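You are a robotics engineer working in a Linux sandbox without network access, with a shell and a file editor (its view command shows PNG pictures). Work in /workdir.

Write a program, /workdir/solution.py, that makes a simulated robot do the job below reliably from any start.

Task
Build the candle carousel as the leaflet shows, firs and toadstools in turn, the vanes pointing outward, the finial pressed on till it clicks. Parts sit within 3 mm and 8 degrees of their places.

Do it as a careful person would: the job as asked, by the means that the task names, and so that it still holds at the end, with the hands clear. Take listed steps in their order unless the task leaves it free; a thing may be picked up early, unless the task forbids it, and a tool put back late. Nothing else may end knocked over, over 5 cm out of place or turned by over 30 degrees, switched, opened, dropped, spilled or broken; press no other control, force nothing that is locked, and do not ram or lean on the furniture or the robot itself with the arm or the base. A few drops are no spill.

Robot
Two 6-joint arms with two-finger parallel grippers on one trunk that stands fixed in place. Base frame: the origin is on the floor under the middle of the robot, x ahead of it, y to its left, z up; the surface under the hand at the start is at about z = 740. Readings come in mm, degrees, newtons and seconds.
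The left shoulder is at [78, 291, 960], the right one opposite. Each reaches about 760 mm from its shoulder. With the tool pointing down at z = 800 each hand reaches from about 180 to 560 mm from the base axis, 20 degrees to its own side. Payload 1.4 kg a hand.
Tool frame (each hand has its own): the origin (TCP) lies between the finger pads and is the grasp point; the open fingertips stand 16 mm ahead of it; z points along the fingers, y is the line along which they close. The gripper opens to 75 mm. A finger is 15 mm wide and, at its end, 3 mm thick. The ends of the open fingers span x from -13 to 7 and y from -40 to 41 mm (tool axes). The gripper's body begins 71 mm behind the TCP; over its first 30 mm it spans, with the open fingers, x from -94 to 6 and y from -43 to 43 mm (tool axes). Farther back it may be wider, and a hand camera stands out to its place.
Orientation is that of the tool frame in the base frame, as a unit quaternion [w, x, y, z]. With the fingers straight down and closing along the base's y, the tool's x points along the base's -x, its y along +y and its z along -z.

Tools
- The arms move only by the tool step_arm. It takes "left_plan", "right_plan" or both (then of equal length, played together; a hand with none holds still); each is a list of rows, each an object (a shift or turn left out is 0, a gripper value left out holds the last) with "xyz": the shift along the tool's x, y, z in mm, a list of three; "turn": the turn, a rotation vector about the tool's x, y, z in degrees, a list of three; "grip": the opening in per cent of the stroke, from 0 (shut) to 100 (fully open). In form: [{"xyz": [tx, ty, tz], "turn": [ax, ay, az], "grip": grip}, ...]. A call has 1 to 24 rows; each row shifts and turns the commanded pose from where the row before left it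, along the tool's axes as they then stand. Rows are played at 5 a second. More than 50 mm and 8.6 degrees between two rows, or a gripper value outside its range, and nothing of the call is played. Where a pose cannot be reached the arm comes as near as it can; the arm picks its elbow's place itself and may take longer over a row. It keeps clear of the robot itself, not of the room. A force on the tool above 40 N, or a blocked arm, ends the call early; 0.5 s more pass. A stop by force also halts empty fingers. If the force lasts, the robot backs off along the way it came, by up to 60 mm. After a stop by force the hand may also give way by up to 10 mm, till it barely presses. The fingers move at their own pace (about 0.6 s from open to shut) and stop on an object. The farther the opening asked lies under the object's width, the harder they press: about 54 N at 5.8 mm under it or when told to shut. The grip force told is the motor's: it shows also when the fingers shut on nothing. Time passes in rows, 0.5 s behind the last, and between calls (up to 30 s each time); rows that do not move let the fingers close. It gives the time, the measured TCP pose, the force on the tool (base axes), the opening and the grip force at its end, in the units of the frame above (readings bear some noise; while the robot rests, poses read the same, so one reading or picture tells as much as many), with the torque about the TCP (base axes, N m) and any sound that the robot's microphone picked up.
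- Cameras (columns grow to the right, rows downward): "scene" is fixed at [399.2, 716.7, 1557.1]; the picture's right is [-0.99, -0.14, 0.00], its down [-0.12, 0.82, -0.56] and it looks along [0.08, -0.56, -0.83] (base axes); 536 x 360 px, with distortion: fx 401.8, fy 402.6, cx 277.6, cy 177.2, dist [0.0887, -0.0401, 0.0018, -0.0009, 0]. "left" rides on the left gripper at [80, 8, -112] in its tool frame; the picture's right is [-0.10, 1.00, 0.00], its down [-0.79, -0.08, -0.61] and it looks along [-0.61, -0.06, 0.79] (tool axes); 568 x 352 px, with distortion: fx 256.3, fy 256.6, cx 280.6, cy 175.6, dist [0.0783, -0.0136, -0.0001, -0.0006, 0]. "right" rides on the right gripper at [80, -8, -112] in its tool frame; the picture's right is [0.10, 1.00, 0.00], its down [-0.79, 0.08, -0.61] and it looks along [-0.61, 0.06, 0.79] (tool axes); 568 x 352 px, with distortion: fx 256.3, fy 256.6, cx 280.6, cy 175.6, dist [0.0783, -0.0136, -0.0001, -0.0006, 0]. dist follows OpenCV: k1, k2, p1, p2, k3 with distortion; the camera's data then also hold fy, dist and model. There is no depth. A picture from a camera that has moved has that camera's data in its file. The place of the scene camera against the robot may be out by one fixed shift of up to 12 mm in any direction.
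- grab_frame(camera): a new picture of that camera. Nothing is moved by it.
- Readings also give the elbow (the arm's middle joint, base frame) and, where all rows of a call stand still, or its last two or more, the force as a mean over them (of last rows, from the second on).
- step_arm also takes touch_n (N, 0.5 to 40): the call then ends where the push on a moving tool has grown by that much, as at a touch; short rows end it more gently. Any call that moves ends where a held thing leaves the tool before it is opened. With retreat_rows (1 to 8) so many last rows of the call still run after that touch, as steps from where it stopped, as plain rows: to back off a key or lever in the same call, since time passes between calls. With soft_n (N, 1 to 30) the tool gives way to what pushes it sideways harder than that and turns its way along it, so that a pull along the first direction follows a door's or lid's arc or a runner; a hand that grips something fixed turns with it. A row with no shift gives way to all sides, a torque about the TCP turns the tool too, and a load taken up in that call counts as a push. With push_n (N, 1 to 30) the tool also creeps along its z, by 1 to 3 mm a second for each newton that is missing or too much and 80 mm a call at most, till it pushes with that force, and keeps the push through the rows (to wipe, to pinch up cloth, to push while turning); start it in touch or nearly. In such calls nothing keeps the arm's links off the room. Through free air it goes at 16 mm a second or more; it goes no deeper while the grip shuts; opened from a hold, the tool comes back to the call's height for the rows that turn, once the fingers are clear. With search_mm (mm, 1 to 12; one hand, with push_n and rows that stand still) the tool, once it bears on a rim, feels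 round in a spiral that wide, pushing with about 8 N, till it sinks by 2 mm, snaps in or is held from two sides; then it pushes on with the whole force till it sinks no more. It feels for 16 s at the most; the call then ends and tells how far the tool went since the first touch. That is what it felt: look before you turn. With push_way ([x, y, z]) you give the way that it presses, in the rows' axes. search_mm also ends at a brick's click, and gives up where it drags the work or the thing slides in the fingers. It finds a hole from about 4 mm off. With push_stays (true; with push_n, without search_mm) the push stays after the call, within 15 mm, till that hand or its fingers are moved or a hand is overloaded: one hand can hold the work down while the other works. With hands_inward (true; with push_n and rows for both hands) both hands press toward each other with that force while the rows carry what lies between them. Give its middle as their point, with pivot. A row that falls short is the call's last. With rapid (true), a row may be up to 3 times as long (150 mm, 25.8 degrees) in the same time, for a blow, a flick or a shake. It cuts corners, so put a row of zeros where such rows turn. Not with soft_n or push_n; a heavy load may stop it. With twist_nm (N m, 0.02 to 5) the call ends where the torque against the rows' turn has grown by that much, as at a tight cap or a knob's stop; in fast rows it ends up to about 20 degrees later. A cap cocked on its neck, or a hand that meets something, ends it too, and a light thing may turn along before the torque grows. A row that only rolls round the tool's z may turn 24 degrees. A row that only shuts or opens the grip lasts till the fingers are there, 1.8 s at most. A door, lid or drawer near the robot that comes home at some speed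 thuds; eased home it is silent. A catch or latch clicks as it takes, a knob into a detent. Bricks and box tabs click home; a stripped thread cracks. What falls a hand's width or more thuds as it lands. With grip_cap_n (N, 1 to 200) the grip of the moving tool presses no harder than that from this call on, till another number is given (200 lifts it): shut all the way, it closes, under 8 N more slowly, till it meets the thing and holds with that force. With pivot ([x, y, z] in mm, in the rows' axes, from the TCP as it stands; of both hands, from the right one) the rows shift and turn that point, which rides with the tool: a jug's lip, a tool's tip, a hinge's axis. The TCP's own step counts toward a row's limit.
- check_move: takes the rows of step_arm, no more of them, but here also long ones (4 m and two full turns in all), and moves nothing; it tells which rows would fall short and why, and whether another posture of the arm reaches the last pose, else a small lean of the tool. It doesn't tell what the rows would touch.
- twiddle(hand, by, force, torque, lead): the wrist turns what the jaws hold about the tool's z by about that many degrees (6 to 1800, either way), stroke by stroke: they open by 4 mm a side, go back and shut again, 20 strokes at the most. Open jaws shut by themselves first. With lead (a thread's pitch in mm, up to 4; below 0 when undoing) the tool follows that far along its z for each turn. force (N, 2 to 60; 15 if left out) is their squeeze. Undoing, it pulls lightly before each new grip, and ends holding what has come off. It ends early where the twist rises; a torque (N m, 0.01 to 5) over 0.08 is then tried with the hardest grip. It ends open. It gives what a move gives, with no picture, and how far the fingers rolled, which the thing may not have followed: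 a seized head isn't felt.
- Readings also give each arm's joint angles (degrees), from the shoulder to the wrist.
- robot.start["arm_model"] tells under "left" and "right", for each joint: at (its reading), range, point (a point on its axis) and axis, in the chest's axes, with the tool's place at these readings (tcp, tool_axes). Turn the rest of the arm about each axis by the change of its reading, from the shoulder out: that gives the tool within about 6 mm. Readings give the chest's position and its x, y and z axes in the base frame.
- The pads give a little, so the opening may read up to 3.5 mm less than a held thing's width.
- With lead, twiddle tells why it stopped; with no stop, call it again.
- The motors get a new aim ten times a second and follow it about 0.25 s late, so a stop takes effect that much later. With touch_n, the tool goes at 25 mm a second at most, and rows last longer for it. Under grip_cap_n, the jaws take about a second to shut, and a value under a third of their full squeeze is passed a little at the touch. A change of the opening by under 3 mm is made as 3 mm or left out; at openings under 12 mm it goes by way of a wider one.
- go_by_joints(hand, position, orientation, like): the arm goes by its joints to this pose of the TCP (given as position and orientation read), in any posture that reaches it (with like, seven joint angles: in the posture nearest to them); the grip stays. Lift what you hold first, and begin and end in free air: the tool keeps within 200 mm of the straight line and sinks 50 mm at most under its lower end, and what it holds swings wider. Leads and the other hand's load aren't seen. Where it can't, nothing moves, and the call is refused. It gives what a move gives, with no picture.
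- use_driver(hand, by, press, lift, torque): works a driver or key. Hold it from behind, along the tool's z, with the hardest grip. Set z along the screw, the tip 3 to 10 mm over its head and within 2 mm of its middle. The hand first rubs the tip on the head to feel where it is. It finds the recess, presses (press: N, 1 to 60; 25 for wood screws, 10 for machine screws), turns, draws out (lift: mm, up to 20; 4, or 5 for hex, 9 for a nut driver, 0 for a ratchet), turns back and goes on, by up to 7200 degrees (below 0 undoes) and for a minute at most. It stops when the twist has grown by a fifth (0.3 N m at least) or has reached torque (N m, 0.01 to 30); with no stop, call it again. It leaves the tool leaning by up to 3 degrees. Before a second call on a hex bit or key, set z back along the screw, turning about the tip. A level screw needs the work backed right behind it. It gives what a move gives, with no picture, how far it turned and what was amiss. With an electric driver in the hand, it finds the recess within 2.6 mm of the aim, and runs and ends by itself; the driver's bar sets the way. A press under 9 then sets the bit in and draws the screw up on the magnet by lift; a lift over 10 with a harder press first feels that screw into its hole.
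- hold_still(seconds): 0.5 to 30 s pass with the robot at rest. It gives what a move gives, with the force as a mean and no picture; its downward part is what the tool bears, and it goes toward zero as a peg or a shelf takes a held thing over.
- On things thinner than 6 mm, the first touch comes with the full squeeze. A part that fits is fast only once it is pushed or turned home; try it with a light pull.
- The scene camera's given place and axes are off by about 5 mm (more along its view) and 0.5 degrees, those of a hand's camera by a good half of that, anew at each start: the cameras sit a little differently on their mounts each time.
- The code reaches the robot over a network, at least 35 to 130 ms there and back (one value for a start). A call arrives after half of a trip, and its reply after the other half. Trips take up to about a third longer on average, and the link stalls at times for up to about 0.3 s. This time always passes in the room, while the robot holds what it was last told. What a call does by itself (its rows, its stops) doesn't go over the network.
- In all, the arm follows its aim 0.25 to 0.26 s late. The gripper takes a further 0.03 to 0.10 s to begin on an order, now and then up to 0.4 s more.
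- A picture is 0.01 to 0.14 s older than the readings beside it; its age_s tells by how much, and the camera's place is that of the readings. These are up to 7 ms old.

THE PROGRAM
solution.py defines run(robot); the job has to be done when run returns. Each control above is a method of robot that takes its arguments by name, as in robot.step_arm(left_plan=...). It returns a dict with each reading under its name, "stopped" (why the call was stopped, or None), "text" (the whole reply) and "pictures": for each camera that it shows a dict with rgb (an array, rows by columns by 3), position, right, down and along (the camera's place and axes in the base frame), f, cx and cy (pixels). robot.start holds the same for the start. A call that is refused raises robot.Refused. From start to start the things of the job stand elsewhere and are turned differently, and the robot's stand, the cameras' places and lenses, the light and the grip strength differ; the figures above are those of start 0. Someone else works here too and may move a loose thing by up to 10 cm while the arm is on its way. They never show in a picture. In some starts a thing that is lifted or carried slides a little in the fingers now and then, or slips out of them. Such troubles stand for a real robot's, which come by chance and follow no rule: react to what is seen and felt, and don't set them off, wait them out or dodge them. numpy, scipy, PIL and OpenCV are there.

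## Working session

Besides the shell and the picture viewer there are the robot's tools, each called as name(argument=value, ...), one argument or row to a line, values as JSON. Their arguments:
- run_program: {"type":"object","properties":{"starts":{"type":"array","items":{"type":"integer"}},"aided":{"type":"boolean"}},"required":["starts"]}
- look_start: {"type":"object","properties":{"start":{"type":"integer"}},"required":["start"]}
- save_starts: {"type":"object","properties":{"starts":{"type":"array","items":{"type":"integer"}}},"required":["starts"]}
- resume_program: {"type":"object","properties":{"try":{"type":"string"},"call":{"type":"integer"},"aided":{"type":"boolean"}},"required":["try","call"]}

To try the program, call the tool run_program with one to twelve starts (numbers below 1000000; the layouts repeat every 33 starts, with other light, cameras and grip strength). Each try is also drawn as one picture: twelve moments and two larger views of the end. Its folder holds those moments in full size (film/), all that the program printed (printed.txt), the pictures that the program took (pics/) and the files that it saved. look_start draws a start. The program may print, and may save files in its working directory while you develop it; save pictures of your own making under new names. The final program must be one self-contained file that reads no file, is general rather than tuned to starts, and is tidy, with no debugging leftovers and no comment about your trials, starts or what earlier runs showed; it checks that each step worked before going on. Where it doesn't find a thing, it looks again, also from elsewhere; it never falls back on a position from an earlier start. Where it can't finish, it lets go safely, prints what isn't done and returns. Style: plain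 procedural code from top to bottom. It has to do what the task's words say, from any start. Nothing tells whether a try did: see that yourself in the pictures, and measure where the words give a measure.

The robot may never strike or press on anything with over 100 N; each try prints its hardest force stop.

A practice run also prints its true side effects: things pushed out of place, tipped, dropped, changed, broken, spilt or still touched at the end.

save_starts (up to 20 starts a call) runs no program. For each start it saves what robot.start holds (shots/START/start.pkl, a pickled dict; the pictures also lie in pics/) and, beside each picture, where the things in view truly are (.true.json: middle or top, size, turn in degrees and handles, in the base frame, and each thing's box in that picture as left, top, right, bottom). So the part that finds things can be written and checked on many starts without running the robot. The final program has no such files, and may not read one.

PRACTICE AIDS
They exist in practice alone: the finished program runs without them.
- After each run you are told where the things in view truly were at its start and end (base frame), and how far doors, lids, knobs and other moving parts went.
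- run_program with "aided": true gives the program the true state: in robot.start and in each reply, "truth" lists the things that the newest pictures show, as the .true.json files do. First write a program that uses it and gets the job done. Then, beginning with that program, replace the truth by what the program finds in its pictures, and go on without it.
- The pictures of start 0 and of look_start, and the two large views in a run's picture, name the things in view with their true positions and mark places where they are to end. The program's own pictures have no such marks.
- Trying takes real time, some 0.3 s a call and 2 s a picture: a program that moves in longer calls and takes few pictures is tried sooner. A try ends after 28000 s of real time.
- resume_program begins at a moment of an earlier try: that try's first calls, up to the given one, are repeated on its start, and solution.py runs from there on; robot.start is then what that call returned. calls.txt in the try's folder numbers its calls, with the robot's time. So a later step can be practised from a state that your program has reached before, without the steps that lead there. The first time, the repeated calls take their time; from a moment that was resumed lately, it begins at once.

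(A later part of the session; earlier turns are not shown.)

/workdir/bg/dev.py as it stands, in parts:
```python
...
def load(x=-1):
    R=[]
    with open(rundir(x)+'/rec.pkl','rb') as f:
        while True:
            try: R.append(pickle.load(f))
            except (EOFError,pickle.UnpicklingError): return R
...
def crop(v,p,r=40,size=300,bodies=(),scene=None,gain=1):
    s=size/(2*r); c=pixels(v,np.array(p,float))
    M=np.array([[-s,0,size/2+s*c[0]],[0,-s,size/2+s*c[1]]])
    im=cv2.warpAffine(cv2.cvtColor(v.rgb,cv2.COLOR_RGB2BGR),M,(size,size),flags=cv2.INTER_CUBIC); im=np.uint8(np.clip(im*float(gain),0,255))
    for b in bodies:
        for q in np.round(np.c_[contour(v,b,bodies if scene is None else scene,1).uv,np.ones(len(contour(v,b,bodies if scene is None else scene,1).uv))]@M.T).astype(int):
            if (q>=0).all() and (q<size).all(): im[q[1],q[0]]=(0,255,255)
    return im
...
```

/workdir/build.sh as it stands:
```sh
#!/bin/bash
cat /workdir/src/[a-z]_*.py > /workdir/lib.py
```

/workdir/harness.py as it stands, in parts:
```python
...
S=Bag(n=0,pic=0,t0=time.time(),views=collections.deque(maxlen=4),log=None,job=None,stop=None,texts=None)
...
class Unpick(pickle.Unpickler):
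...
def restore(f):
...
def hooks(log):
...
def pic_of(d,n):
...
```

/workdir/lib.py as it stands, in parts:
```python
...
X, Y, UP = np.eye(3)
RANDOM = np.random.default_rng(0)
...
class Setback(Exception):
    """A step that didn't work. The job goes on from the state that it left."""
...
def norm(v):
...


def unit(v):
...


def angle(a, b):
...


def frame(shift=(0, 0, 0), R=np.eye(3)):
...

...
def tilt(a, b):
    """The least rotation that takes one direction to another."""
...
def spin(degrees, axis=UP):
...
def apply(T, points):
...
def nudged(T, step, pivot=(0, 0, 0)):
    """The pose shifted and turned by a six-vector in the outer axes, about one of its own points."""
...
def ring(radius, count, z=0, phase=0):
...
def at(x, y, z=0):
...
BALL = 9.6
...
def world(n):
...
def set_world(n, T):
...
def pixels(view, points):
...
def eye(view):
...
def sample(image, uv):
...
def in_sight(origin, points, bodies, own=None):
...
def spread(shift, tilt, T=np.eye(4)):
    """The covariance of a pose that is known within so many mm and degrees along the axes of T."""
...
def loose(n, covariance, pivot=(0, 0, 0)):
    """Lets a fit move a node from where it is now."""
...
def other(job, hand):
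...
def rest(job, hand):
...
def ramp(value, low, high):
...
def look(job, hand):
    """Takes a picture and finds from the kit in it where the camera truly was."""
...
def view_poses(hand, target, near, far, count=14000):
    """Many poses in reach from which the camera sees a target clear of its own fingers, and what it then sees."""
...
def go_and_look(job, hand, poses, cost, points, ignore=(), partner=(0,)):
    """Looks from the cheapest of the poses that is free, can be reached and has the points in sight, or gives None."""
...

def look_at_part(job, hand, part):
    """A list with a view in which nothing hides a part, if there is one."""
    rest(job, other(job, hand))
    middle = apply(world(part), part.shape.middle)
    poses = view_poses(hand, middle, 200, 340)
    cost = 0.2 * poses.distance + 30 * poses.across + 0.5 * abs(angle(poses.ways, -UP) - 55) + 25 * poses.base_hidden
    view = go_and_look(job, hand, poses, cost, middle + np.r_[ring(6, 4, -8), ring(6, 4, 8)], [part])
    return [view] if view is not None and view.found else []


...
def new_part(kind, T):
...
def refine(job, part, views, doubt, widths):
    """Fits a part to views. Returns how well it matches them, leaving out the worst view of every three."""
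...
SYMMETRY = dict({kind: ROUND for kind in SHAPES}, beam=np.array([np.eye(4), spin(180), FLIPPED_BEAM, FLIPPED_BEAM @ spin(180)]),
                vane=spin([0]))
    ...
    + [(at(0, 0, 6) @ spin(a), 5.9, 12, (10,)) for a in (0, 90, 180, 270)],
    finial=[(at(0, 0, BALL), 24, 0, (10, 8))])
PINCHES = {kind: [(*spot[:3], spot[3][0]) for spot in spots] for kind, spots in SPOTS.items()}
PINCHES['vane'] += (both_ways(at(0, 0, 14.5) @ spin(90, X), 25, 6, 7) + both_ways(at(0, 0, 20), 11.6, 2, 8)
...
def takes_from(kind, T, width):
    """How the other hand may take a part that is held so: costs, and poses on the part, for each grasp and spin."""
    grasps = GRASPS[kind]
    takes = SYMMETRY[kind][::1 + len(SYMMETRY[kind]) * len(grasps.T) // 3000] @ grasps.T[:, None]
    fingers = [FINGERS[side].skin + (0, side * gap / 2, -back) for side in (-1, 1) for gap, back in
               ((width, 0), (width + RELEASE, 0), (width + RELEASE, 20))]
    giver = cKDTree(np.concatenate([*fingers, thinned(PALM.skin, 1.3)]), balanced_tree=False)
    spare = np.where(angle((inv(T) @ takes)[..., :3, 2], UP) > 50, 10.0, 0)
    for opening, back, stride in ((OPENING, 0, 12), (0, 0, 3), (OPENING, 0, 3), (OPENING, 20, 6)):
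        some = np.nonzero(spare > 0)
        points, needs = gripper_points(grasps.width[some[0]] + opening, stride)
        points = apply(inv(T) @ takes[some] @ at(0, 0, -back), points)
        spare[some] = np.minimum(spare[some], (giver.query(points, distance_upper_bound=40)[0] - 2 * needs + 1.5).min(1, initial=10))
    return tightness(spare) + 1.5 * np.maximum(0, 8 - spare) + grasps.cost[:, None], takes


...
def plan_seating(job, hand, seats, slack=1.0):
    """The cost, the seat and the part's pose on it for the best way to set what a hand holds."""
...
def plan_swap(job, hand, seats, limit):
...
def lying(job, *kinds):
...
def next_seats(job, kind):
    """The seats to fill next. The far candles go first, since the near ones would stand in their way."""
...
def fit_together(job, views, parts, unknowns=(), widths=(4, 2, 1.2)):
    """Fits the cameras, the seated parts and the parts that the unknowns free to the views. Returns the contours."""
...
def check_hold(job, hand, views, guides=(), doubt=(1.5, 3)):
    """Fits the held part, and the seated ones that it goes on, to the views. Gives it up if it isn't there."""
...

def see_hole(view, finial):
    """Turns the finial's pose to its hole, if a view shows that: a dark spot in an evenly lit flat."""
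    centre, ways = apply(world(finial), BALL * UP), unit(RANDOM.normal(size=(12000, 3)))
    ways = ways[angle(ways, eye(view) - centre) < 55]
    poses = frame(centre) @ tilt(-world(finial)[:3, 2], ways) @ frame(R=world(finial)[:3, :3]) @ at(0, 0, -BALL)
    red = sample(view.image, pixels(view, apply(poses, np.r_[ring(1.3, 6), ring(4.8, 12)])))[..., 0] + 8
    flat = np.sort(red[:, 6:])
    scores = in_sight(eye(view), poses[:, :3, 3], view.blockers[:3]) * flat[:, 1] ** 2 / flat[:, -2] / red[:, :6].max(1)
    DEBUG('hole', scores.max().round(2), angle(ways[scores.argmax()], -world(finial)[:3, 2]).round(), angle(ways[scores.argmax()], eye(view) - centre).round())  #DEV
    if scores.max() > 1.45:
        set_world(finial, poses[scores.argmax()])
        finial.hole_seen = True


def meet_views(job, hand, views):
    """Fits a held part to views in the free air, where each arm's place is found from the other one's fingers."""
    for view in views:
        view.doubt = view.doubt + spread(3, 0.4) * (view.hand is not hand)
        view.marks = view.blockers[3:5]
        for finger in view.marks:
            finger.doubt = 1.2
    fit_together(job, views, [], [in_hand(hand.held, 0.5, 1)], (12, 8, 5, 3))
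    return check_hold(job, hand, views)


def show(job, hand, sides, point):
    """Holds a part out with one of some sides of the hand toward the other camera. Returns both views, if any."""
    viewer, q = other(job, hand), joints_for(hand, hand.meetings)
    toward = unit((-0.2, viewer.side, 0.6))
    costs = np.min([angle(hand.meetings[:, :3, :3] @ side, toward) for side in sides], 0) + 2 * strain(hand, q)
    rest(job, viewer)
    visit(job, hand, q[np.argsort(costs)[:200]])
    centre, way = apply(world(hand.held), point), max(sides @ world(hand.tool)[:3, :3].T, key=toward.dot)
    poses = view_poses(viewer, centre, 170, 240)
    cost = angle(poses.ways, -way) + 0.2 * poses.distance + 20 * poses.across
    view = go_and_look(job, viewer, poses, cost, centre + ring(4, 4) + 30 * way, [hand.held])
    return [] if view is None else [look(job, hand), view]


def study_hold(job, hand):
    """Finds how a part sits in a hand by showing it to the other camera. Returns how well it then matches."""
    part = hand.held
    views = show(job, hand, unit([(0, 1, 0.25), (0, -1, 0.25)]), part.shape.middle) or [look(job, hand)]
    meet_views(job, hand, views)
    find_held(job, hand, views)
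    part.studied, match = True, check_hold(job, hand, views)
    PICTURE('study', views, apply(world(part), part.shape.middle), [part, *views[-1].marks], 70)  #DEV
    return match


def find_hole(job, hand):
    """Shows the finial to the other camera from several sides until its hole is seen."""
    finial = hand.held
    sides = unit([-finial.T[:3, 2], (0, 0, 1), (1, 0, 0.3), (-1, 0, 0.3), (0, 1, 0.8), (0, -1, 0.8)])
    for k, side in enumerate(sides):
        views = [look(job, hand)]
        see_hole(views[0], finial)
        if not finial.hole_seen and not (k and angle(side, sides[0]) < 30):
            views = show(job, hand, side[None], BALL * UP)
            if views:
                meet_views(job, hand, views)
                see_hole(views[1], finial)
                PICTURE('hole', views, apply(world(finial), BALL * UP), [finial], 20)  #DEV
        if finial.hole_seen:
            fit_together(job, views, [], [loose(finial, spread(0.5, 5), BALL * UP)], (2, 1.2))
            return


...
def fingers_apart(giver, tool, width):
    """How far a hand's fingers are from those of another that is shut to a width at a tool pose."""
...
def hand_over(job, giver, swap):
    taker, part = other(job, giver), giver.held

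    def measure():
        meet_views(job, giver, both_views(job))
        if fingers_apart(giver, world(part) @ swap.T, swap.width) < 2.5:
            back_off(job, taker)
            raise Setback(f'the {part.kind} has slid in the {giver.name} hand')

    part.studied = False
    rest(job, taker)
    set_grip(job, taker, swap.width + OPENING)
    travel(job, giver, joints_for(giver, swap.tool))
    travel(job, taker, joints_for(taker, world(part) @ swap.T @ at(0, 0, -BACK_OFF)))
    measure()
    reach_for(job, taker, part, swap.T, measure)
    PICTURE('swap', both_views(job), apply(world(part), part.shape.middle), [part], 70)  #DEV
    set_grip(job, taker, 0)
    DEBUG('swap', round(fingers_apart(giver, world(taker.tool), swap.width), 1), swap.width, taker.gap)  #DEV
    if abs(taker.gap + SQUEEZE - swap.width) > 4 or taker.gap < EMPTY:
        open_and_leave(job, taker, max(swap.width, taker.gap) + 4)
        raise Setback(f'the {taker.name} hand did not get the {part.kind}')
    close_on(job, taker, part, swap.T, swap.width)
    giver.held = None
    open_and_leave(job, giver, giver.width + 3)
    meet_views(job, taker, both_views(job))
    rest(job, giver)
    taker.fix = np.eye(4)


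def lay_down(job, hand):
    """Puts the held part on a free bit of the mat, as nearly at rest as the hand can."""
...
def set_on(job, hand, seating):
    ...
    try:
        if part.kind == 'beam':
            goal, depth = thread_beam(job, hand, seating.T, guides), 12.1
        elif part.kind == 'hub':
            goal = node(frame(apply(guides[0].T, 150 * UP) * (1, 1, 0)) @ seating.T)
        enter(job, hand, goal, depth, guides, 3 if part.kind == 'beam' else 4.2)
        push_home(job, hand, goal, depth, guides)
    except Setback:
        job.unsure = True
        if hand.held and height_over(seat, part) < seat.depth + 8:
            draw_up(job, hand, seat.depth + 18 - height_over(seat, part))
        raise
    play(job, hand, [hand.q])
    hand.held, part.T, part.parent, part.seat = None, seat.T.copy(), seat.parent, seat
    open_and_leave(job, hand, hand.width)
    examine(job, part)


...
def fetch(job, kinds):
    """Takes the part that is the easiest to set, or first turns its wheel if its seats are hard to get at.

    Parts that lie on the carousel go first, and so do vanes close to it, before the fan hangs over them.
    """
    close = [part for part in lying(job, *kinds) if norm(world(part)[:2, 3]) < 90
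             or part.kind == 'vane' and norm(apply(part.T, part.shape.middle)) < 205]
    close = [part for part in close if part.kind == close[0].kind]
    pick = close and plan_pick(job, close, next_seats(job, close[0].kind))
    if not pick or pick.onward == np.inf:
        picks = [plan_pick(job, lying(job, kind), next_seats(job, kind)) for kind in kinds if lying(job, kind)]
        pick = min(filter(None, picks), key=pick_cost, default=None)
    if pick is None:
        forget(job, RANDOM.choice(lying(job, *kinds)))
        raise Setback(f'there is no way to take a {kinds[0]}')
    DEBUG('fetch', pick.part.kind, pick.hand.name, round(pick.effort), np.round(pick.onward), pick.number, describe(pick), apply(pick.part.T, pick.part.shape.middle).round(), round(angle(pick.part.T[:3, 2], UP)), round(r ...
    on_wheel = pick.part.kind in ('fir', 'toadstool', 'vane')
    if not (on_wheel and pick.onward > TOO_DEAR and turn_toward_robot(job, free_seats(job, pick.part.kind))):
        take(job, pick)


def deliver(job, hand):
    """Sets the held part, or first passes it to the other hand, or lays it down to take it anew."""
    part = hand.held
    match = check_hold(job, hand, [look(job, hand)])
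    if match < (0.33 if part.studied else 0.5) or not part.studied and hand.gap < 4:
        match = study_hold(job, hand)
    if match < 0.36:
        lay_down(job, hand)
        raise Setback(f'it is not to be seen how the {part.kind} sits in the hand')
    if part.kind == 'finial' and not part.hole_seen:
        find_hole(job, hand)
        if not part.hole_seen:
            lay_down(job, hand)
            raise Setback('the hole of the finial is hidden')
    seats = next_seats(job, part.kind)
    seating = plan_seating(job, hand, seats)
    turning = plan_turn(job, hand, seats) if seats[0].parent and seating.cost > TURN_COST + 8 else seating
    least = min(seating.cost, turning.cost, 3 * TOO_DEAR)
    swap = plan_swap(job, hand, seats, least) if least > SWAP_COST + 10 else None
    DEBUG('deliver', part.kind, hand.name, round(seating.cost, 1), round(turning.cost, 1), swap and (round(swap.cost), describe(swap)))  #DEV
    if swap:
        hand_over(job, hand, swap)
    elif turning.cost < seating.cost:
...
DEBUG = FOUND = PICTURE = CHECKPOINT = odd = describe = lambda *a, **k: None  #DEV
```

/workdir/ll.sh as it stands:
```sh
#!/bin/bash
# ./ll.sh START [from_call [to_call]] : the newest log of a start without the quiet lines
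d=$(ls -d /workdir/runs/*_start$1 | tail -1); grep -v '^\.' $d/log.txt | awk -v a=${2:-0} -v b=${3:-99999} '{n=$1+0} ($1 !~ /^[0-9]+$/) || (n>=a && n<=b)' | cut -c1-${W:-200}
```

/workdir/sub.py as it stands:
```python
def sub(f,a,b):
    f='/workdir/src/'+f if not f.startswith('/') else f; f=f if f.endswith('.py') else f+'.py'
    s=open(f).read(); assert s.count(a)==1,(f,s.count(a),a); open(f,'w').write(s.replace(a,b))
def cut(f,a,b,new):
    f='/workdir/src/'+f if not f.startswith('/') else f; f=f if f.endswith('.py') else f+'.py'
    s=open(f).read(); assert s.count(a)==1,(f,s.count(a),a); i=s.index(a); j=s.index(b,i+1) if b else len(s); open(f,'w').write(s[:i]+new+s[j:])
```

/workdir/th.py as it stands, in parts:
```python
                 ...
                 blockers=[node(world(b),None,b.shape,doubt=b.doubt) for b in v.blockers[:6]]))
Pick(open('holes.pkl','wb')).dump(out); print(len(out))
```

```bash
cd /workdir; export OMP_NUM_THREADS=1 OPENBLAS_NUM_THREADS=1; cat > t.py <<'E'
from harness import *
D=Unpick(open('holes.pkl','rb')).load()
def score(view,poses,img):
    red = sample(img, pixels(view, apply(poses, np.r_[ring(1.3, 6), ring(4.8, 12)]))) + 8
    flat = np.sort(red[:, 6:])
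    return flat[:, 1] ** 2 / flat[:, -2] / red[:, :6].max(1)
def see(view,lim=76):
    centre, ways = apply(view.T, BALL * UP), unit(RANDOM.normal(size=(20000, 3)))
    ways = ways[angle(ways, eye(view) - centre) < lim]
    ways=ways[in_sight(eye(view),centre+BALL*ways,view.blockers)]
    if not len(ways): return 0,view.T,0
    img=view.rgb[...,0].astype(np.float32)
    poses = frame(centre+RANDOM.normal(size=ways.shape)*0.4) @ tilt(-view.T[:3, 2], ways) @ frame(R=view.T[:3, :3]) @ at(0, 0, -BALL)
    s=score(view,poses,img)
    best=poses[np.argsort(-s)[:30]]
    poses=nudged(best,RANDOM.normal(size=(60,30,6))*(.25,.25,.25,1.5,1.5,1.5),BALL*UP).reshape(-1,4,4); s=score(view,poses,img)
    T=poses[s.argmax()]
    return s.max(),T,angle(-T[:3,2],eye(view)-centre)
for v in D: v.s,v.H,v.a=see(v)
D.sort(key=lambda v:-v.s)
print(np.array([v.s for v in D]).round(1))
def tile(v):
    c=apply(v.T,BALL*UP); r=16*256/norm(eye(v)-c); im=crop(v,c,r,110); s=110/(2*r); p0=pixels(v,c)
    for q in (55-s*(pixels(v,apply(v.H,ring(6.7,16)))-p0)).round().astype(int): cv2.circle(im,tuple(map(int,q)),0,(255,255,0))
    cv2.putText(im,f'{v.s:.1f} {v.a:.0f} {v.run}',(0,10),0,.38,(0,255,0)); return im
show([tile(v) for v in D[:108]],12,1)
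E
time python t.py
```

```text
[3.3 3.  2.7 2.6 2.5 2.5 2.4 2.4 2.3 2.3 2.1 2.  2.  1.9 1.9 1.8 1.7 1.6 1.5 1.5 1.4 1.4 1.4 1.4 1.4 1.3 1.3 1.3 1.3 1.2 1.2 1.2 1.2 1.2 1.2 1.2 1.2 1.2 1.1 1.1 1.1 1.1
 1.1 1.1 1.1 1.1 1.1 1.1 1.1 1.1 1.1 1.1 1.1 1.  1.  1.  1.  1.  1.  1.  1.  1.  1.  1.  1.  1.  1.  1.  1.  1.  1.  1.  1.  1.  1.  1.  1.  1.  1.  1.  1.  1.  1.  1.
 1.  1.  1.  1.  1.  1.  1.  1.  1.  1.  1.  1.  1.  1.  1.  0.9 0.9 0.9 0.9 0.9 0.9 0.9 0.9 0.9 0.9 0.9 0.9 0.9 0.9 0.9 0.9 0.9 0.9 0.9 0.9 0.9 0.9 0.9 0.9 0.9 0.9 0.9
 0.9 0.9 0.9 0.9 0.9 0.9 0.9 0.9 0.9 0.9 0.9 0.9 0.9 0.9 0.9 0.9 0.9 0.9 0.9 0.9 0.9 0.9 0.9 0.9 0.9 0.9 0.9 0.9 0.9 0.9 0.9 0.9 0.9 0.9 0.9 0.9 0.9 0.9 0.9 0.9 0.9 0.9
 0.9 0.9 0.8 0.8 0.8 0.8 0.8 0.8 0.8 0.8 0.8 0.8 0.8 0.7]
real	0m5.727s
user	0m5.476s
sys	0m0.219s
```

View /workdir/v/a.png

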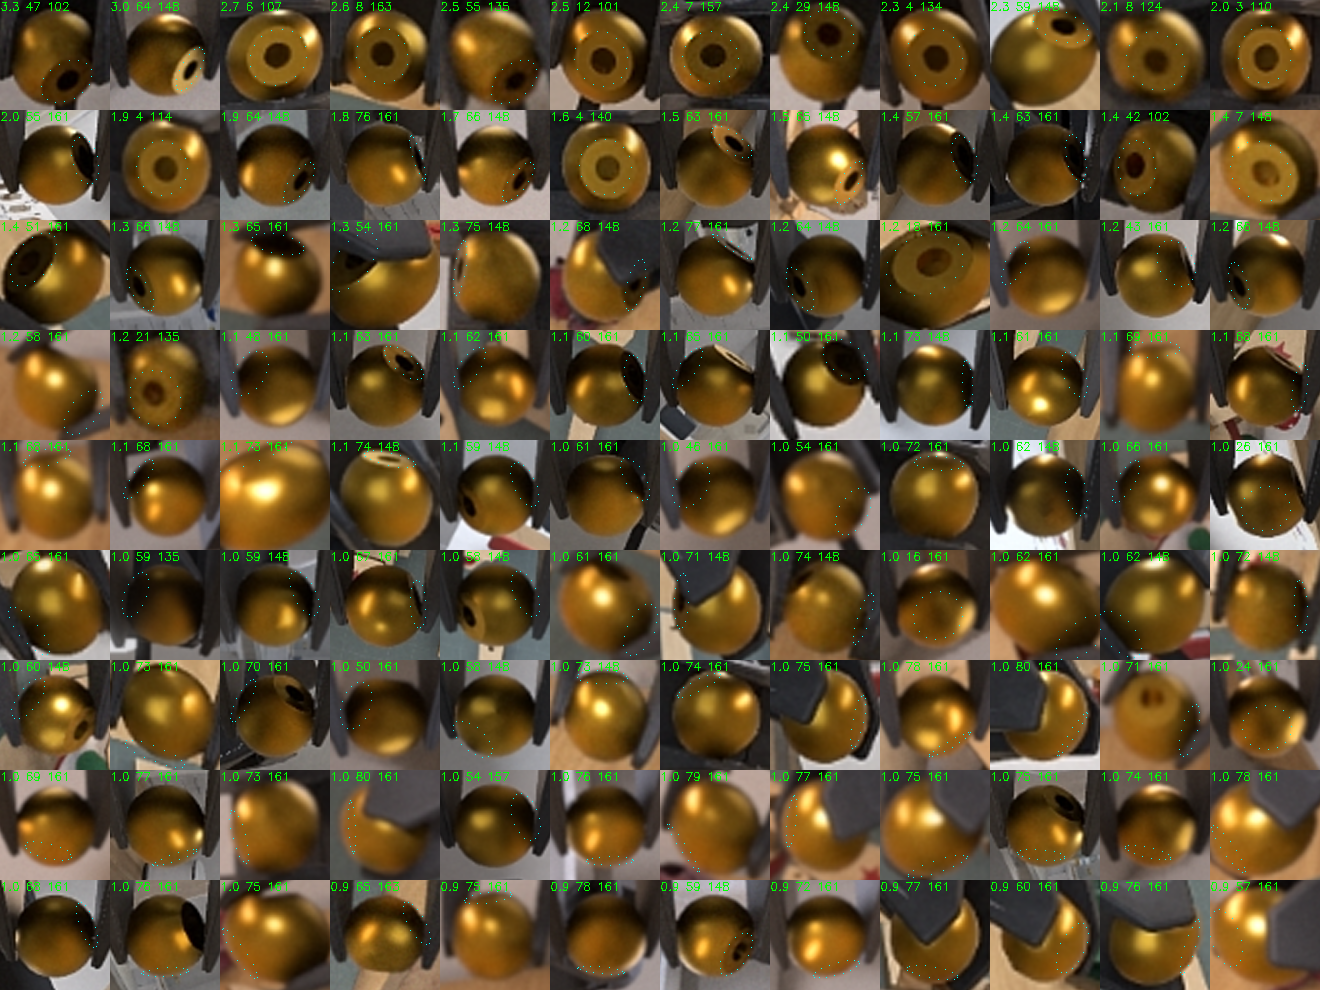

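```bash
cd /workdir; export OMP_NUM_THREADS=1 OPENBLAS_NUM_THREADS=1; cat > t.py <<'E'
from harness import *
D=Unpick(open('holes.pkl','rb')).load()
def across(view,img,poses,radius,count,d=1.0):
    uv=pixels(view,apply(poses,ring(radius,count)))
    n=unit((np.roll(uv,-1,1)-np.roll(uv,1,1))[...,::-1]*(1,-1))
    n*=np.sign((n*(uv-uv.mean(1,keepdims=True))).sum(-1,keepdims=True))
    return [sample(img,uv+k*n) for k in (-d,d)]
def score(view,poses,img):
    a,b=across(view,img,poses,2.75,14,1.2)
    c,d=across(view,img,poses,6.7,20,1.2)
    flat=np.sort(sample(img,pixels(view,apply(poses,ring(4.8,14)))))
    uneven=flat[:,-2]-flat[:,1]
    hole=np.tanh((b-a)/0.2); rim=np.tanh(abs(c-d)/0.15)
    return np.sort(hole)[:,:10].mean(1)+0.5*np.sort(rim)[:,:16].mean(1)-0.6*np.minimum(uneven,1)
def see(view,lim=76):
    centre, ways = apply(view.T, BALL * UP), unit(RANDOM.normal(size=(24000, 3)))
    ways = ways[angle(ways, eye(view) - centre) < lim]
    ways=ways[in_sight(eye(view),centre+BALL*ways,view.blockers)]
    if not len(ways): return 0,view.T,0
    img=np.log(cv2.GaussianBlur(view.rgb[...,:2].astype(np.float32).mean(2),(0,0),0.6)+12)
    poses = frame(centre+RANDOM.normal(size=ways.shape)*0.9) @ tilt(-view.T[:3, 2], ways) @ frame(R=view.T[:3, :3]) @ at(0, 0, -BALL)
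    def total(poses):
        c=apply(poses,BALL*UP)
        return score(view,poses,img)-0.01*norm(c-centre)**2-ramp(angle(-poses[:,:3,2],eye(view)-centre),72,84)
    for size in (1,.5):
        best=poses[np.argsort(-total(poses))[:40]]
        poses=np.r_[best,nudged(best,size*RANDOM.normal(size=(50,len(best),6))*(.5,.5,.5,3,3,3)).reshape(-1,4,4)]
    s=total(poses); T=poses[s.argmax()]
    return s.max(),T,angle(-T[:3,2],eye(view)-centre)
for v in D: v.s,v.H,v.a=see(v)
D.sort(key=lambda v:-v.s)
def tile(v):
    c=apply(v.T,BALL*UP); r=16*256/norm(eye(v)-c); im=crop(v,c,r,110); s=110/(2*r); p0=pixels(v,c)
    for q in (55-s*(pixels(v,apply(v.H,ring(6.7,16)))-p0)).round().astype(int): cv2.circle(im,tuple(map(int,q)),0,(255,255,0))
    cv2.putText(im,f'{v.s:.2f} {v.a:.0f} {v.run}',(0,10),0,.38,(0,255,0)); return im
show([tile(v) for v in D[:84]],12,1)
E
time python t.py
```

```text
real	0m18.374s
user	0m18.041s
sys	0m0.224s
```

View /workdir/v/a.png

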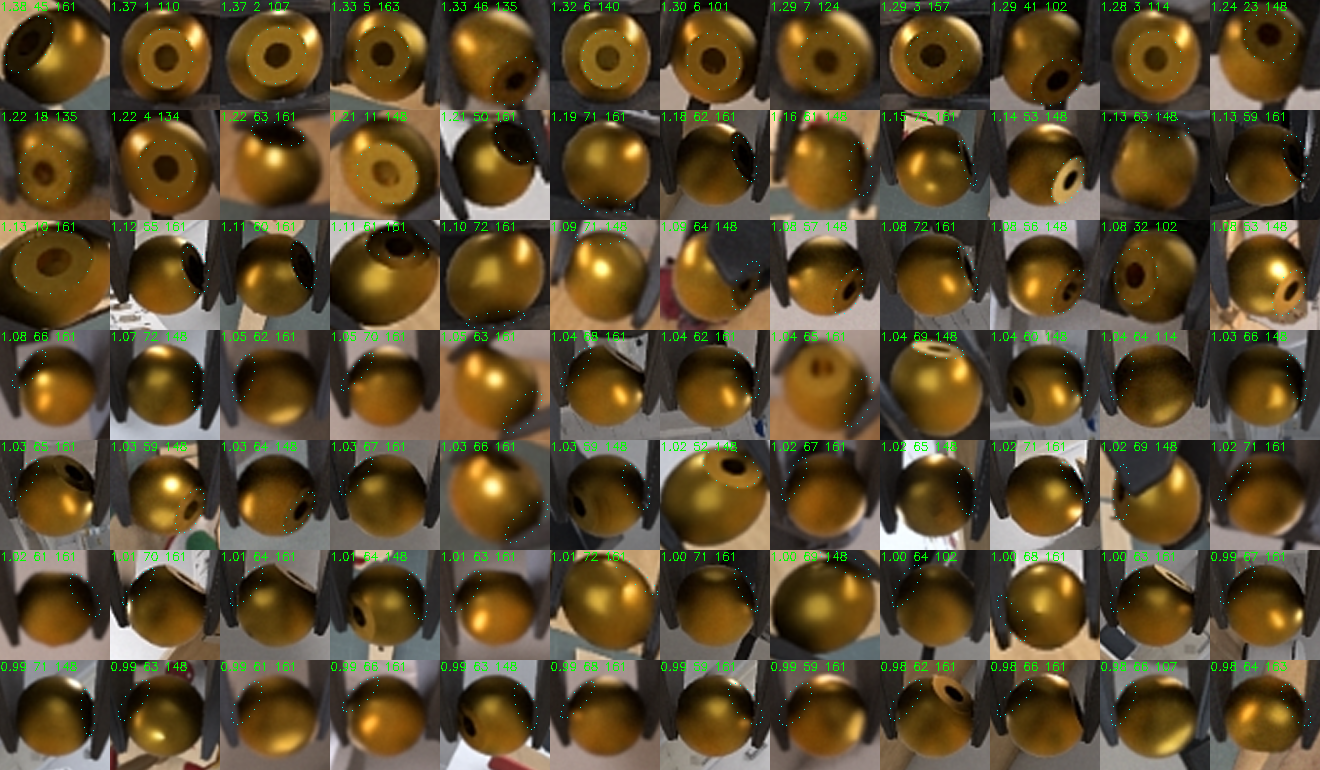

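```bash
cd /workdir; export OMP_NUM_THREADS=1 OPENBLAS_NUM_THREADS=1; python - <<'E'
s=open('t.py').read()
s=s.replace("-0.6*np.minimum(uneven,1)","-0.6*np.minimum(uneven,1)-1.0*(1-np.sort(sample(view.gold,pixels(view,apply(poses,np.r_[ring(5.2,14),ring(2.5,6)]))))[:,:8].mean(1))")
s=s.replace("    img=np.log(","    L=np.log(cv2.GaussianBlur(view.rgb.astype(np.float32),(0,0),0.6)+4); view.gold=np.float32(ramp(L[...,1]-L[...,2],0.15,0.45)*ramp(L[...,0]-L[...,2],0.3,0.7))\n    img=np.log(")
s=s.replace("D[:84]","D[:72]")
open('t.py','w').write(s)
E
time python t.py
```

```text
real	0m21.386s
user	0m21.075s
sys	0m0.211s
```

View /workdir/v/a.png

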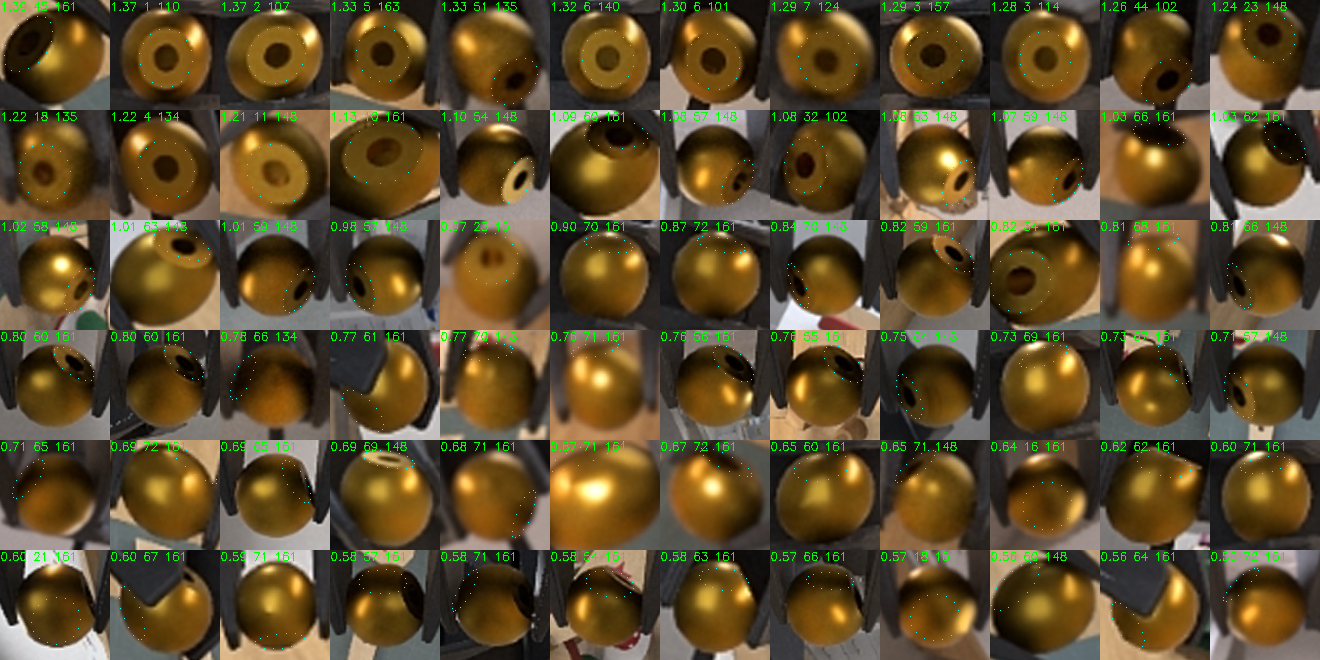

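```bash
cd /workdir; export OMP_NUM_THREADS=1 OPENBLAS_NUM_THREADS=1; cp t.py thv.py; cat > e.py <<'E'
from sub import *
cut('i_track','def see_hole(view, finial):','def meet_views','''def step_across(view, image, poses, radius, count):
    """By how much an image rises outward across the circles round the z axes of poses."""
    uv = pixels(view, apply(poses, ring(radius, count)))
    normal = unit((np.roll(uv, -1, 1) - np.roll(uv, 1, 1))[..., ::-1] * (1, -1))
    normal *= 1.2 * np.sign((normal * (uv - uv.mean(1, keepdims=True))).sum(-1, keepdims=True))
    return sample(image, uv + normal) - sample(image, uv - normal)


def see_hole(view, finial):
    """Turns the finial's pose to its hole if a view shows that: a dark spot in an even, golden flat with a rim."""
    centre, ways = apply(world(finial), BALL * UP), unit(RANDOM.normal(size=(24000, 3)))
    ways = ways[angle(ways, eye(view) - centre) < 72]
    ways = ways[in_sight(eye(view), centre + BALL * ways, view.blockers)]
    r, g, b = cv2.split(np.log(view.image + 4))
    light, gold = np.log(view.image[..., :2].mean(2) + 12), ramp(g - b, 0.15, 0.45) * ramp(r - b, 0.3, 0.7)

    def scores(poses):
        spot = np.sort(np.tanh(step_across(view, light, poses, 2.75, 14) / 0.2))[:, :10].mean(1)
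        rim = np.sort(np.tanh(abs(step_across(view, light, poses, 6.7, 20)) / 0.15))[:, :16].mean(1)
        flat = np.sort(sample(light, pixels(view, apply(poses, ring(4.8, 14)))))
        golden = np.sort(sample(gold, pixels(view, apply(poses, np.r_[ring(5.2, 14), ring(2.5, 6)]))))[:, :8].mean(1)
        return (spot + 0.5 * rim + golden - 0.6 * np.minimum(flat[:, -2] - flat[:, 1], 1)
                - 0.01 * norm(apply(poses, BALL * UP) - centre) ** 2
                - 0.5 * ramp(angle(-poses[:, :3, 2], eye(view) - centre), 55, 85))

    if len(ways) < 100:
        return False
    poses = (frame(centre + 0.9 * RANDOM.normal(size=ways.shape)) @ tilt(-world(finial)[:3, 2], ways)
             @ frame(R=world(finial)[:3, :3]) @ at(0, 0, -BALL))
    for size in (1, 0.5):
        steps = size * RANDOM.normal(size=(50, 40, 6)) * (0.5, 0.5, 0.5, 3, 3, 3)
        poses = nudged(poses[np.argsort(-scores(poses))[:40]], steps).reshape(-1, 4, 4)
    best = poses[scores(poses).argmax()]
    DEBUG('hole', scores(best[None])[0].round(2), angle(best[:3, 2], world(finial)[:3, 2]).round(), angle(-best[:3, 2], eye(view) - centre).round(), angle(-best[:3, 2], UP).round())  #DEV
    if scores(best[None])[0] < 1.85:
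        return False
    set_world(finial, best)
    finial.hole_seen = True
    return True


''')
cut('i_track','''    poses = view_poses(viewer, centre, 170, 240)''','def study_hold','''    view = look_from(job, viewer, hand.held, centre, way)
    return [] if view is None else [look(job, hand), view]


''')
sub('f_look','''def look_at_part(job, hand, part):''','''def look_from(job, hand, part, point, way):
    """A near view of a point of a part, from as nearly the given direction as can be, or None."""
    poses = view_poses(hand, point, 170, 240)
    cost = angle(poses.ways, -way) + 0.2 * poses.distance + 20 * poses.across
    return go_and_look(job, hand, poses, cost, point + ring(4, 4) + 30 * way, [part])


def look_at_part(job, hand, part):''')
cut('i_track','def find_hole(job, hand):','','''def study_finial(job, finial):
    """Looks at the loose finial from above and from its sides: if it has rolled, its hole shows."""
    centre, views = apply(finial.T, BALL * UP), []
    hand = min(job.hands, key=lambda hand: norm(hand.origin[:3, 3] - centre))
    rest(job, other(job, hand))
    finial.studied = True
    for way in unit([UP, *ring(1.1, 4, 1, 45)]):
        view = look_from(job, hand, finial, centre, way)
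        if view is not None:
            views.append(view)
            refine(job, finial, views, spread(1.5, 0.01), (4, 2.5, 1.5))
            seen = see_hole(view, finial)
            PICTURE('lying', [view], centre, [finial], 20)  #DEV
            if seen:
                refine(job, finial, views, spread(1, 5), (2, 1.2))
                return


def find_hole(job, hand):
    """Shows the held finial to the other camera from several sides until its hole is seen.

    A hole that was seen before, and should now face the palm, is taken on trust.
    """
    finial, views = hand.held, [look(job, hand)]
    sides = unit([-finial.T[:3, 2], (0, 0, 1), (1, 0, 0.3), (-1, 0, 0.3), (0, 1, 0.8), (0, -1, 0.8)])
    trusted, finial.studied = finial.hole_seen and sides[0, 2] < -0.2, True
    finial.hole_seen = see_hole(views[0], finial)
    for k, side in enumerate(sides):
        if not (finial.hole_seen or trusted or k and angle(side, sides[0]) < 30):
            views = show(job, hand, side[None], BALL * UP)
            if views:
                meet_views(job, hand, views)
                finial.hole_seen = see_hole(views[1], finial) or see_hole(views[0], finial)
                PICTURE('hole', views, apply(world(finial), BALL * UP), [finial], 20)  #DEV
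    if finial.hole_seen:
        fit_together(job, views, [], [loose(finial, spread(1.5, 5), BALL * UP)], (3, 2, 1.2))
    finial.hole_seen |= trusted
''')
sub('k_run','''    match = check_hold(job, hand, [look(job, hand)])
    if match < (0.33 if part.studied else 0.5) or not part.studied and hand.gap < 4:
        match = study_hold(job, hand)
    if match < 0.36:
        lay_down(job, hand)
        raise Setback(f'it is not to be seen how the {part.kind} sits in the hand')
    if part.kind == 'finial' and not part.hole_seen:
        find_hole(job, hand)
        if not part.hole_seen:
            lay_down(job, hand)
            raise Setback('the hole of the finial is hidden')
''','''    match = check_hold(job, hand, [look(job, hand)])
    if part.kind == 'finial':
        if not part.studied:
            find_hole(job, hand)
        match = float(part.hole_seen)
    elif match < (0.33 if part.studied else 0.5) or not part.studied and hand.gap < 4:
        match = study_hold(job, hand)
    if match < 0.36:
        lay_down(job, hand)
        raise Setback(f'it is not to be seen how the {part.kind} sits in the hand')
''')
sub('k_run','''    close = [part for part in lying(job, *kinds) if norm''','''    if 'finial' in kinds and not lying(job, 'finial')[0].studied:
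        study_finial(job, lying(job, 'finial')[0])
    close = [part for part in lying(job, *kinds) if norm''')
sub('j_steps','''        if fingers_apart(giver, world(part) @ swap.T, swap.width) < 2.5:''','''        if fingers_apart(giver, world(part) @ swap.T, swap.width) < np.clip(planned - 3, 0.5, 2.5):''')
sub('j_steps','''    taker, part = other(job, giver), giver.held
''','''    taker, part = other(job, giver), giver.held
    planned = fingers_apart(giver, world(part) @ swap.T, swap.width)
''')
sub('j_steps','''        job.unsure = True
        if hand.held and''','''        job.unsure, part.studied = True, False
        if hand.held and''')
E
python e.py; ./build.sh; cat > t.py <<'E'
from harness import *
hooks(open('/dev/null','w'))
D=Unpick(open('holes.pkl','rb')).load(); ok=[]
for v in D:
    v.image=cv2.GaussianBlur(v.rgb.astype(np.float32),(0,0),0.6); f=new_part('finial',v.T)
    if see_hole(v,f): v.H=f.T; ok.append(v)
def tile(v):
    c=apply(v.T,BALL*UP); r=16*256/norm(eye(v)-c); im=crop(v,c,r,80); s=80/(2*r); p0=pixels(v,c)
    for q in (40-s*(pixels(v,apply(v.H,ring(6.7,16)))-p0)).round().astype(int): cv2.circle(im,tuple(map(int,q)),0,(255,255,0))
    return im
show([tile(v) for v in ok],14,1); print(len(ok))
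E
python t.py & cat > t2.py <<'E'
from harness import *
hooks(sys.stdout)
job,_,_=restore(sorted(glob.glob('runs/029_start148/ck19[34]*.pkl'))[0]); S.job=job
h=[h for h in job.hands if h.held][0]; f=h.held; c=apply(f.T,BALL*UP); print(h.name,c)
seats=next_seats(job,'finial')
for lat in (0,25,50):
  row=[]
  for a in range(-180,180,30):
    way=apply(spin(a,Y)@spin(lat,X),UP)
    f.T=frame(c)@tilt(-UP,way)@at(0,0,-BALL)
    s=plan_seating(job,h,seats).cost; sw=plan_swap(job,h,seats,min(s,174)) if s>32 else None
    row.append(f'{a}:{s:.0f}/{sw and round(sw.cost)}')
  print(lat,*row,flush=True)
E
time python t2.py; wait
```

```text
28
right [ 1.44 -0.08  8.18]
0 -180:inf/41 -150:inf/37 -120:inf/40 -90:inf/None -60:inf/None -30:26/None 0:inf/41 30:5/None 60:2/None 90:5/None 120:inf/None 150:inf/None
25 -180:inf/41 -150:inf/40 -120:inf/35 -90:inf/44 -60:inf/None -30:10/None 0:3/None 30:2/None 60:2/None 90:inf/80 120:inf/None 150:inf/None
50 -180:inf/43 -150:inf/38 -120:inf/36 -90:inf/41 -60:inf/None -30:inf/81 0:12/None 30:inf/80 60:inf/77 90:inf/80 120:inf/None 150:inf/45
real	1m11.811s
user	1m28.948s
sys	0m0.315s
```

View /workdir/v/a.png

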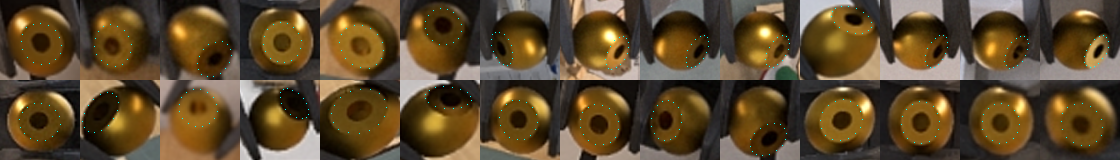

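```bash
cd /workdir; export OMP_NUM_THREADS=1 OPENBLAS_NUM_THREADS=1; cat > e.py <<'E'
from sub import *
sub('h_plan','''    finial=[(at(0, 0, BALL), 24, 0, (10, 8))])''','''    finial=[(at(0, 0, BALL), 24, 0, (10, 8))]
    + [(at(0, 0, BALL) @ spin(lean, X), 24, abs(lean) / 5, (10,)) for lean in (-40, -20, 20, 40)])''')
sub('h_plan','''    takes = SYMMETRY[kind][::1 + len(SYMMETRY[kind]) * len(grasps.T) // 3000] @ grasps.T[:, None]''','''    takes = SYMMETRY[kind][::2 if kind in ('candle', 'fir', 'toadstool') else 1] @ grasps.T[:, None]''')
cut('i_track','def find_hole(job, hand):','','''def find_hole(job, hand):
    """Shows the held finial to the other camera from several sides until its hole is seen.

    A hole that was seen before is taken on trust, unless it should plainly show and doesn't.
    """
    finial, views = hand.held, [look(job, hand)]
    sides = unit([-finial.T[:3, 2], (0, 0, 1), (1, 0, 0.3), (-1, 0, 0.3), (0, 1, 0.8), (0, -1, 0.8)])
    trusted, finial.hole_seen, finial.studied = finial.hole_seen, see_hole(views[0], finial), True
    for k, side in enumerate(sides):
        if not (finial.hole_seen or k and (trusted or angle(side, sides[0]) < 30)):
            views = show(job, hand, side[None], BALL * UP)
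            if views:
                meet_views(job, hand, views)
                finial.hole_seen = see_hole(views[1], finial) or see_hole(views[0], finial)
                flat, origin = world(finial), eye(views[1])
                trusted &= (angle(-flat[:3, 2], origin - flat[:3, 3]) > 35
                            or not in_sight(origin, apply(flat, ring(6, 6)), views[1].blockers).all())
                PICTURE('hole', views, apply(world(finial), BALL * UP), [finial], 20)  #DEV
    if finial.hole_seen:
        fit_together(job, views, [], [loose(finial, spread(1.5, 5), BALL * UP)], (3, 2, 1.2))
    finial.hole_seen |= trusted
''')
E
python e.py; ./build.sh; time python t2.py
```

```text
right [ 1.44 -0.08  8.18]
0 -180:inf/41 -150:inf/37 -120:inf/40 -90:inf/50 -60:inf/60 -30:26/None 0:inf/41 30:5/None 60:2/None 90:5/None 120:inf/59 150:inf/51
25 -180:inf/41 -150:inf/40 -120:inf/35 -90:inf/44 -60:inf/63 -30:10/None 0:3/None 30:2/None 60:2/None 90:inf/66 120:inf/56 150:inf/56
50 -180:inf/43 -150:inf/38 -120:inf/36 -90:inf/41 -60:inf/51 -30:inf/62 0:12/None 30:inf/75 60:inf/77 90:inf/76 120:inf/54 150:inf/45
real	2m54.902s
user	2m53.596s
sys	0m1.200s
```

```bash
cd /workdir; W=170 ./ll.sh 140 | grep -E "SETBACK|fetch|turn |deliver|survey" | awk '$1>560' | cut -c1-150 | head -70
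```

```text
 582 fetch beam left 9 35.0 97 at[-25. -0. 15.] w18 tilt0 [-172. 354. 4.] 0 34
 597 deliver beam left inf inf (35, 'at[54.87 0. 0.91] w18 tilt110')
 620 SETBACK the right hand does not get round the beam
 621 deliver beam left 16.6 16.6 None
 628 SETBACK the beam has slid, or its seat has turned away
 638 deliver beam left inf inf (36, 'at[54.87 0. 0.91] w18 tilt110')
 667 deliver beam right 3.2 3.2 None
 712 fetch hub left 0 0.0 14 at[-1.54 -2.67 42.46] w11.8 tilt20 [-165. -155. 24.] 0 22
 726 deliver hub left 0.1 0.1 None
 766 fetch vane left 7 11.0 92 at[60.09 -4.61 29.95] w36.0 tilt27 [3. -201. 15.] 0 14
 782 deliver vane left 1.3 1.3 None
 808 fetch vane right 77 36.0 None at[-4.44 -10.56 7. ] w13.378740164240241 tilt85 [108. -143. 2.] 46 14
 824 SETBACK the right hand cannot reach its goal
 824 fetch vane right 9 10.0 150 at[69.07 -3.59 27.77] w36.0 tilt46 [-63. -201. 15.] 0 14
 842 deliver vane right 0.7 0.7 None
 871 fetch vane right 7 35.0 296 at[60.26 -11.58 14.7 ] w2.0 tilt115 [90. -298. 10.] 73 22
 891 deliver vane right inf inf (35, 'at[3.42 -0. 31.9 ] w11.6 tilt20')
 915 deliver vane left 1.7 1.7 None
 941 fetch vane left 59 67.0 None at[-5.51 -9.15 9.59] w15.689627650871394 tilt71 [107. -143. 2.] 48 14
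 941 turn hub 53.9213321684787 left 3 [-2.7 -1.5 43.5] 20.00000000000001
 964 fetch vane left 65 39.0 None at[-5.51 -8.44 8.25] w15.637649252540779 tilt78 [107. -143. 2.] 48 14
 978 SETBACK the left hand does not get round the vane
 978 fetch vane right 8 34.0 193 at[32.08 -10.69 15.12] w2.0 tilt115 [1. -359. 10.] 72 14
 998 deliver vane right inf inf (34, 'at[3.42 -0. 31.9 ] w11.6 tilt20')
 1023 deliver vane left 3.3 3.3 None
 1046 fetch vane right 31 37.0 None at[-2.36 -8.84 18.81] w27.152376030711075 tilt70 [-79. -338. 10.] 72 34
 1077 SETBACK the left hand did not get to its goal
 1090 SETBACK the vane is not in the right hand
 1116 fetch vane right 7 36.0 475 at[0. 3.42 -3.4 ] w5.9 tilt160 [-161. -290. 9.] 156 18
 1128 SETBACK the fingers did not close well on the vane
 1136 fetch vane left 75 71.0 None at[-5.5 -8.39 8.86] w15.714089783981155 tilt75 [110. -143. 1.] 45 14
 1136 turn hub 60.0 left 4 [-4.2 1.5 42.8] 29.999999999999993
 1163 fetch vane left 7 37.0 412 at[1.74 0. -3.85] w5.9 tilt170 [-163. -291. 11.] 156 22
 1180 deliver vane left inf inf (37, 'at[35.14 5.55 22.76] w2.0 tilt71')
 1216 deliver vane right 2.5 2.5 None
 1241 SETBACK there is no way to take a vane
 1270 fetch vane right 65 41.0 None at[0.69 -10.16 16.78] w26.383342544503883 tilt86 [110. -143. 2.] 46 14
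 1291 SETBACK the right hand does not get round the vane
 1291 SETBACK there is no way to take a vane
 1301 SETBACK there is no way to take a vane
 1309 SETBACK there is no way to take a vane
 1317 SETBACK there is no way to take a vane
 1327 fetch vane left 71 77.0 None at[-4.27 -8.9 8.48] w15.199066316183927 tilt76 [106. -147. 3.] 46 14
 1327 turn hub 60.0 left 4 [-1. 5.7 41.9] 40.00000000000001
 1343 fetch vane right 58 42.0 None at[3.97 -9.54 18.73] w31.824861310746634 tilt87 [106. -147. 3.] 46 14
 1364 SETBACK the right hand does not get round the vane
 1364 SETBACK there is no way to take a vane
 1374 SETBACK there is no way to take a vane
 1384 SETBACK there is no way to take a vane
 1392 fetch vane left 71 39.0 None at[-4.41 -9.5 8.78] w15.105789513877193 tilt75 [107. -147. 2.] 46 14
 1406 SETBACK the left hand does not get round the vane
 1406 SETBACK there is no way to take a vane
 1415 fetch vane right 77 42.0 None at[-6.81 -9.26 7.84] w15.162978371351121 tilt83 [106. -147. 3.] 45 14
 1443 deliver vane right inf inf (40, 'at[35.14 5.55 22.76] w2.0 tilt71')
 1477 deliver vane left 5.8 5.8 None
 1508 fetch finial left 2 2.0 40 at[-2.2 -2.62 19. ] w24 tilt20 [-183. -304. 10.] 0 34
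 1529 deliver finial left 1.5 1.5 None
```

```bash
cd /workdir; export OMP_NUM_THREADS=1 OPENBLAS_NUM_THREADS=1; cat > t.py <<'E'
from harness import *
hooks(sys.stdout)
ims=[]
for run,ck,call in (('runs/029_start140','ck0808.pkl',None),):
    job,_,_=restore(f'{run}/{ck}'); S.job=job
    v=[p for p in lying(job,'vane') if p.T[0,3]>60 and abs(p.T[1,3])<200][0]
    print(v.T.round(2)); print('cube',apply(v.T,(0,0,20)),'peg',apply(v.T,(0,0,2)),'tip',apply(v.T@BLADE,(73,0,0)))
    print('stand',inv(job.stand.T)[:3,3],[h.origin[:3,3] for h in job.hands], 'leaflet',job.leaflet.data[[0,-50]])
G=[int(l.split()[0]) for l in open('runs/029_start140/calls.txt') if 'grab_frame' in l]
for n in [g for g in G if 808<g<824][:3]+[g for g in G if 1291<g<1301][:3]:
    nm,p=pic_of('runs/029_start140',n); ims.append(p['rgb'][::-1,::-1,::-1].copy())
show(ims,3,0.8)
E
python t.py; W=170 ./ll.sh 140 808 824;  W=170 ./ll.sh 140 964 978; W=170 ./ll.sh 140 1270 1291 | head -8
```

```text
[[   0.79    0.25    0.56   71.59]
 [  -0.54    0.71    0.45 -131.38]
 [  -0.29   -0.66    0.69    1.4 ]
 [   0.      0.      0.      1.  ]]
cube [  82.88 -122.36   15.23] peg [  72.72 -130.48    2.78] tip [ 140.47 -162.05   -5.69]
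stand [538.37 165.65 749.67] [array([-486.93,  149.79,  211.1 ]), array([-470.1, -481.9,  211.1])] leaflet [[ 199.63 -199.45   -9.  ]
 [ 177.66  229.45   -9.  ]]
 808 spin hub 6.0 [0.28 0.28 0.31 0.62] 0.31
 808 left vane 0.75 409 [-0.5 -0.2 0.7 -1.4 3.9 -0.6] [([0.51, -0.91, 137.66, 1.07, 0.64, -79.19])]
 808 -- 946s cpu174 461MB 14 seated
 808 fetch vane right 77 36.0 None at[-4.44 -10.56 7. ] w13.378740164240241 tilt85 [108. -143. 2.] 46 14
 812 before vane 0.71 151 True [0. 0.1 -0.2 -1.9 0. 0.7]
 824 SETBACK the right hand cannot reach its goal
 824 -- 969s cpu183 461MB 14 seated
 824 fetch vane right 9 10.0 150 at[69.07 -3.59 27.77] w36.0 tilt46 [-63. -201. 15.] 0 14
 964 -- 1178s cpu227 461MB 16 seated
 964 fetch vane left 65 39.0 None at[-5.51 -8.44 8.25] w15.637649252540779 tilt78 [107. -143. 2.] 48 14
 968 before vane 0.75 237 True [2.4 0.1 -0.3 1.8 -1.9 -0.5]
 977 reached vane 0.7 [2.1 2.6 -16.8]
 978 SETBACK the left hand does not get round the vane
 978 -- 1202s cpu235 461MB 16 seated
 978 fetch vane right 8 34.0 193 at[32.08 -10.69 15.12] w2.0 tilt115 [1. -359. 10.] 72 14
 1270 -- 1554s cpu323 461MB 18 seated
 1270 fetch vane right 65 41.0 None at[0.69 -10.16 16.78] w26.383342544503883 tilt86 [110. -143. 2.] 46 14
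 1275 before vane 0.72 234 True [-0.3 0.4 -0.4 1.2 -1. -0.3]
 1290 reached vane 0 [-5.1 -4.4 -1.5]
 1291 SETBACK the right hand does not get round the vane
 1291 -- 1576s cpu329 461MB 18 seated
 1291 SETBACK there is no way to take a vane
 1291 -- 1584s cpu337 461MB 18 seated
```

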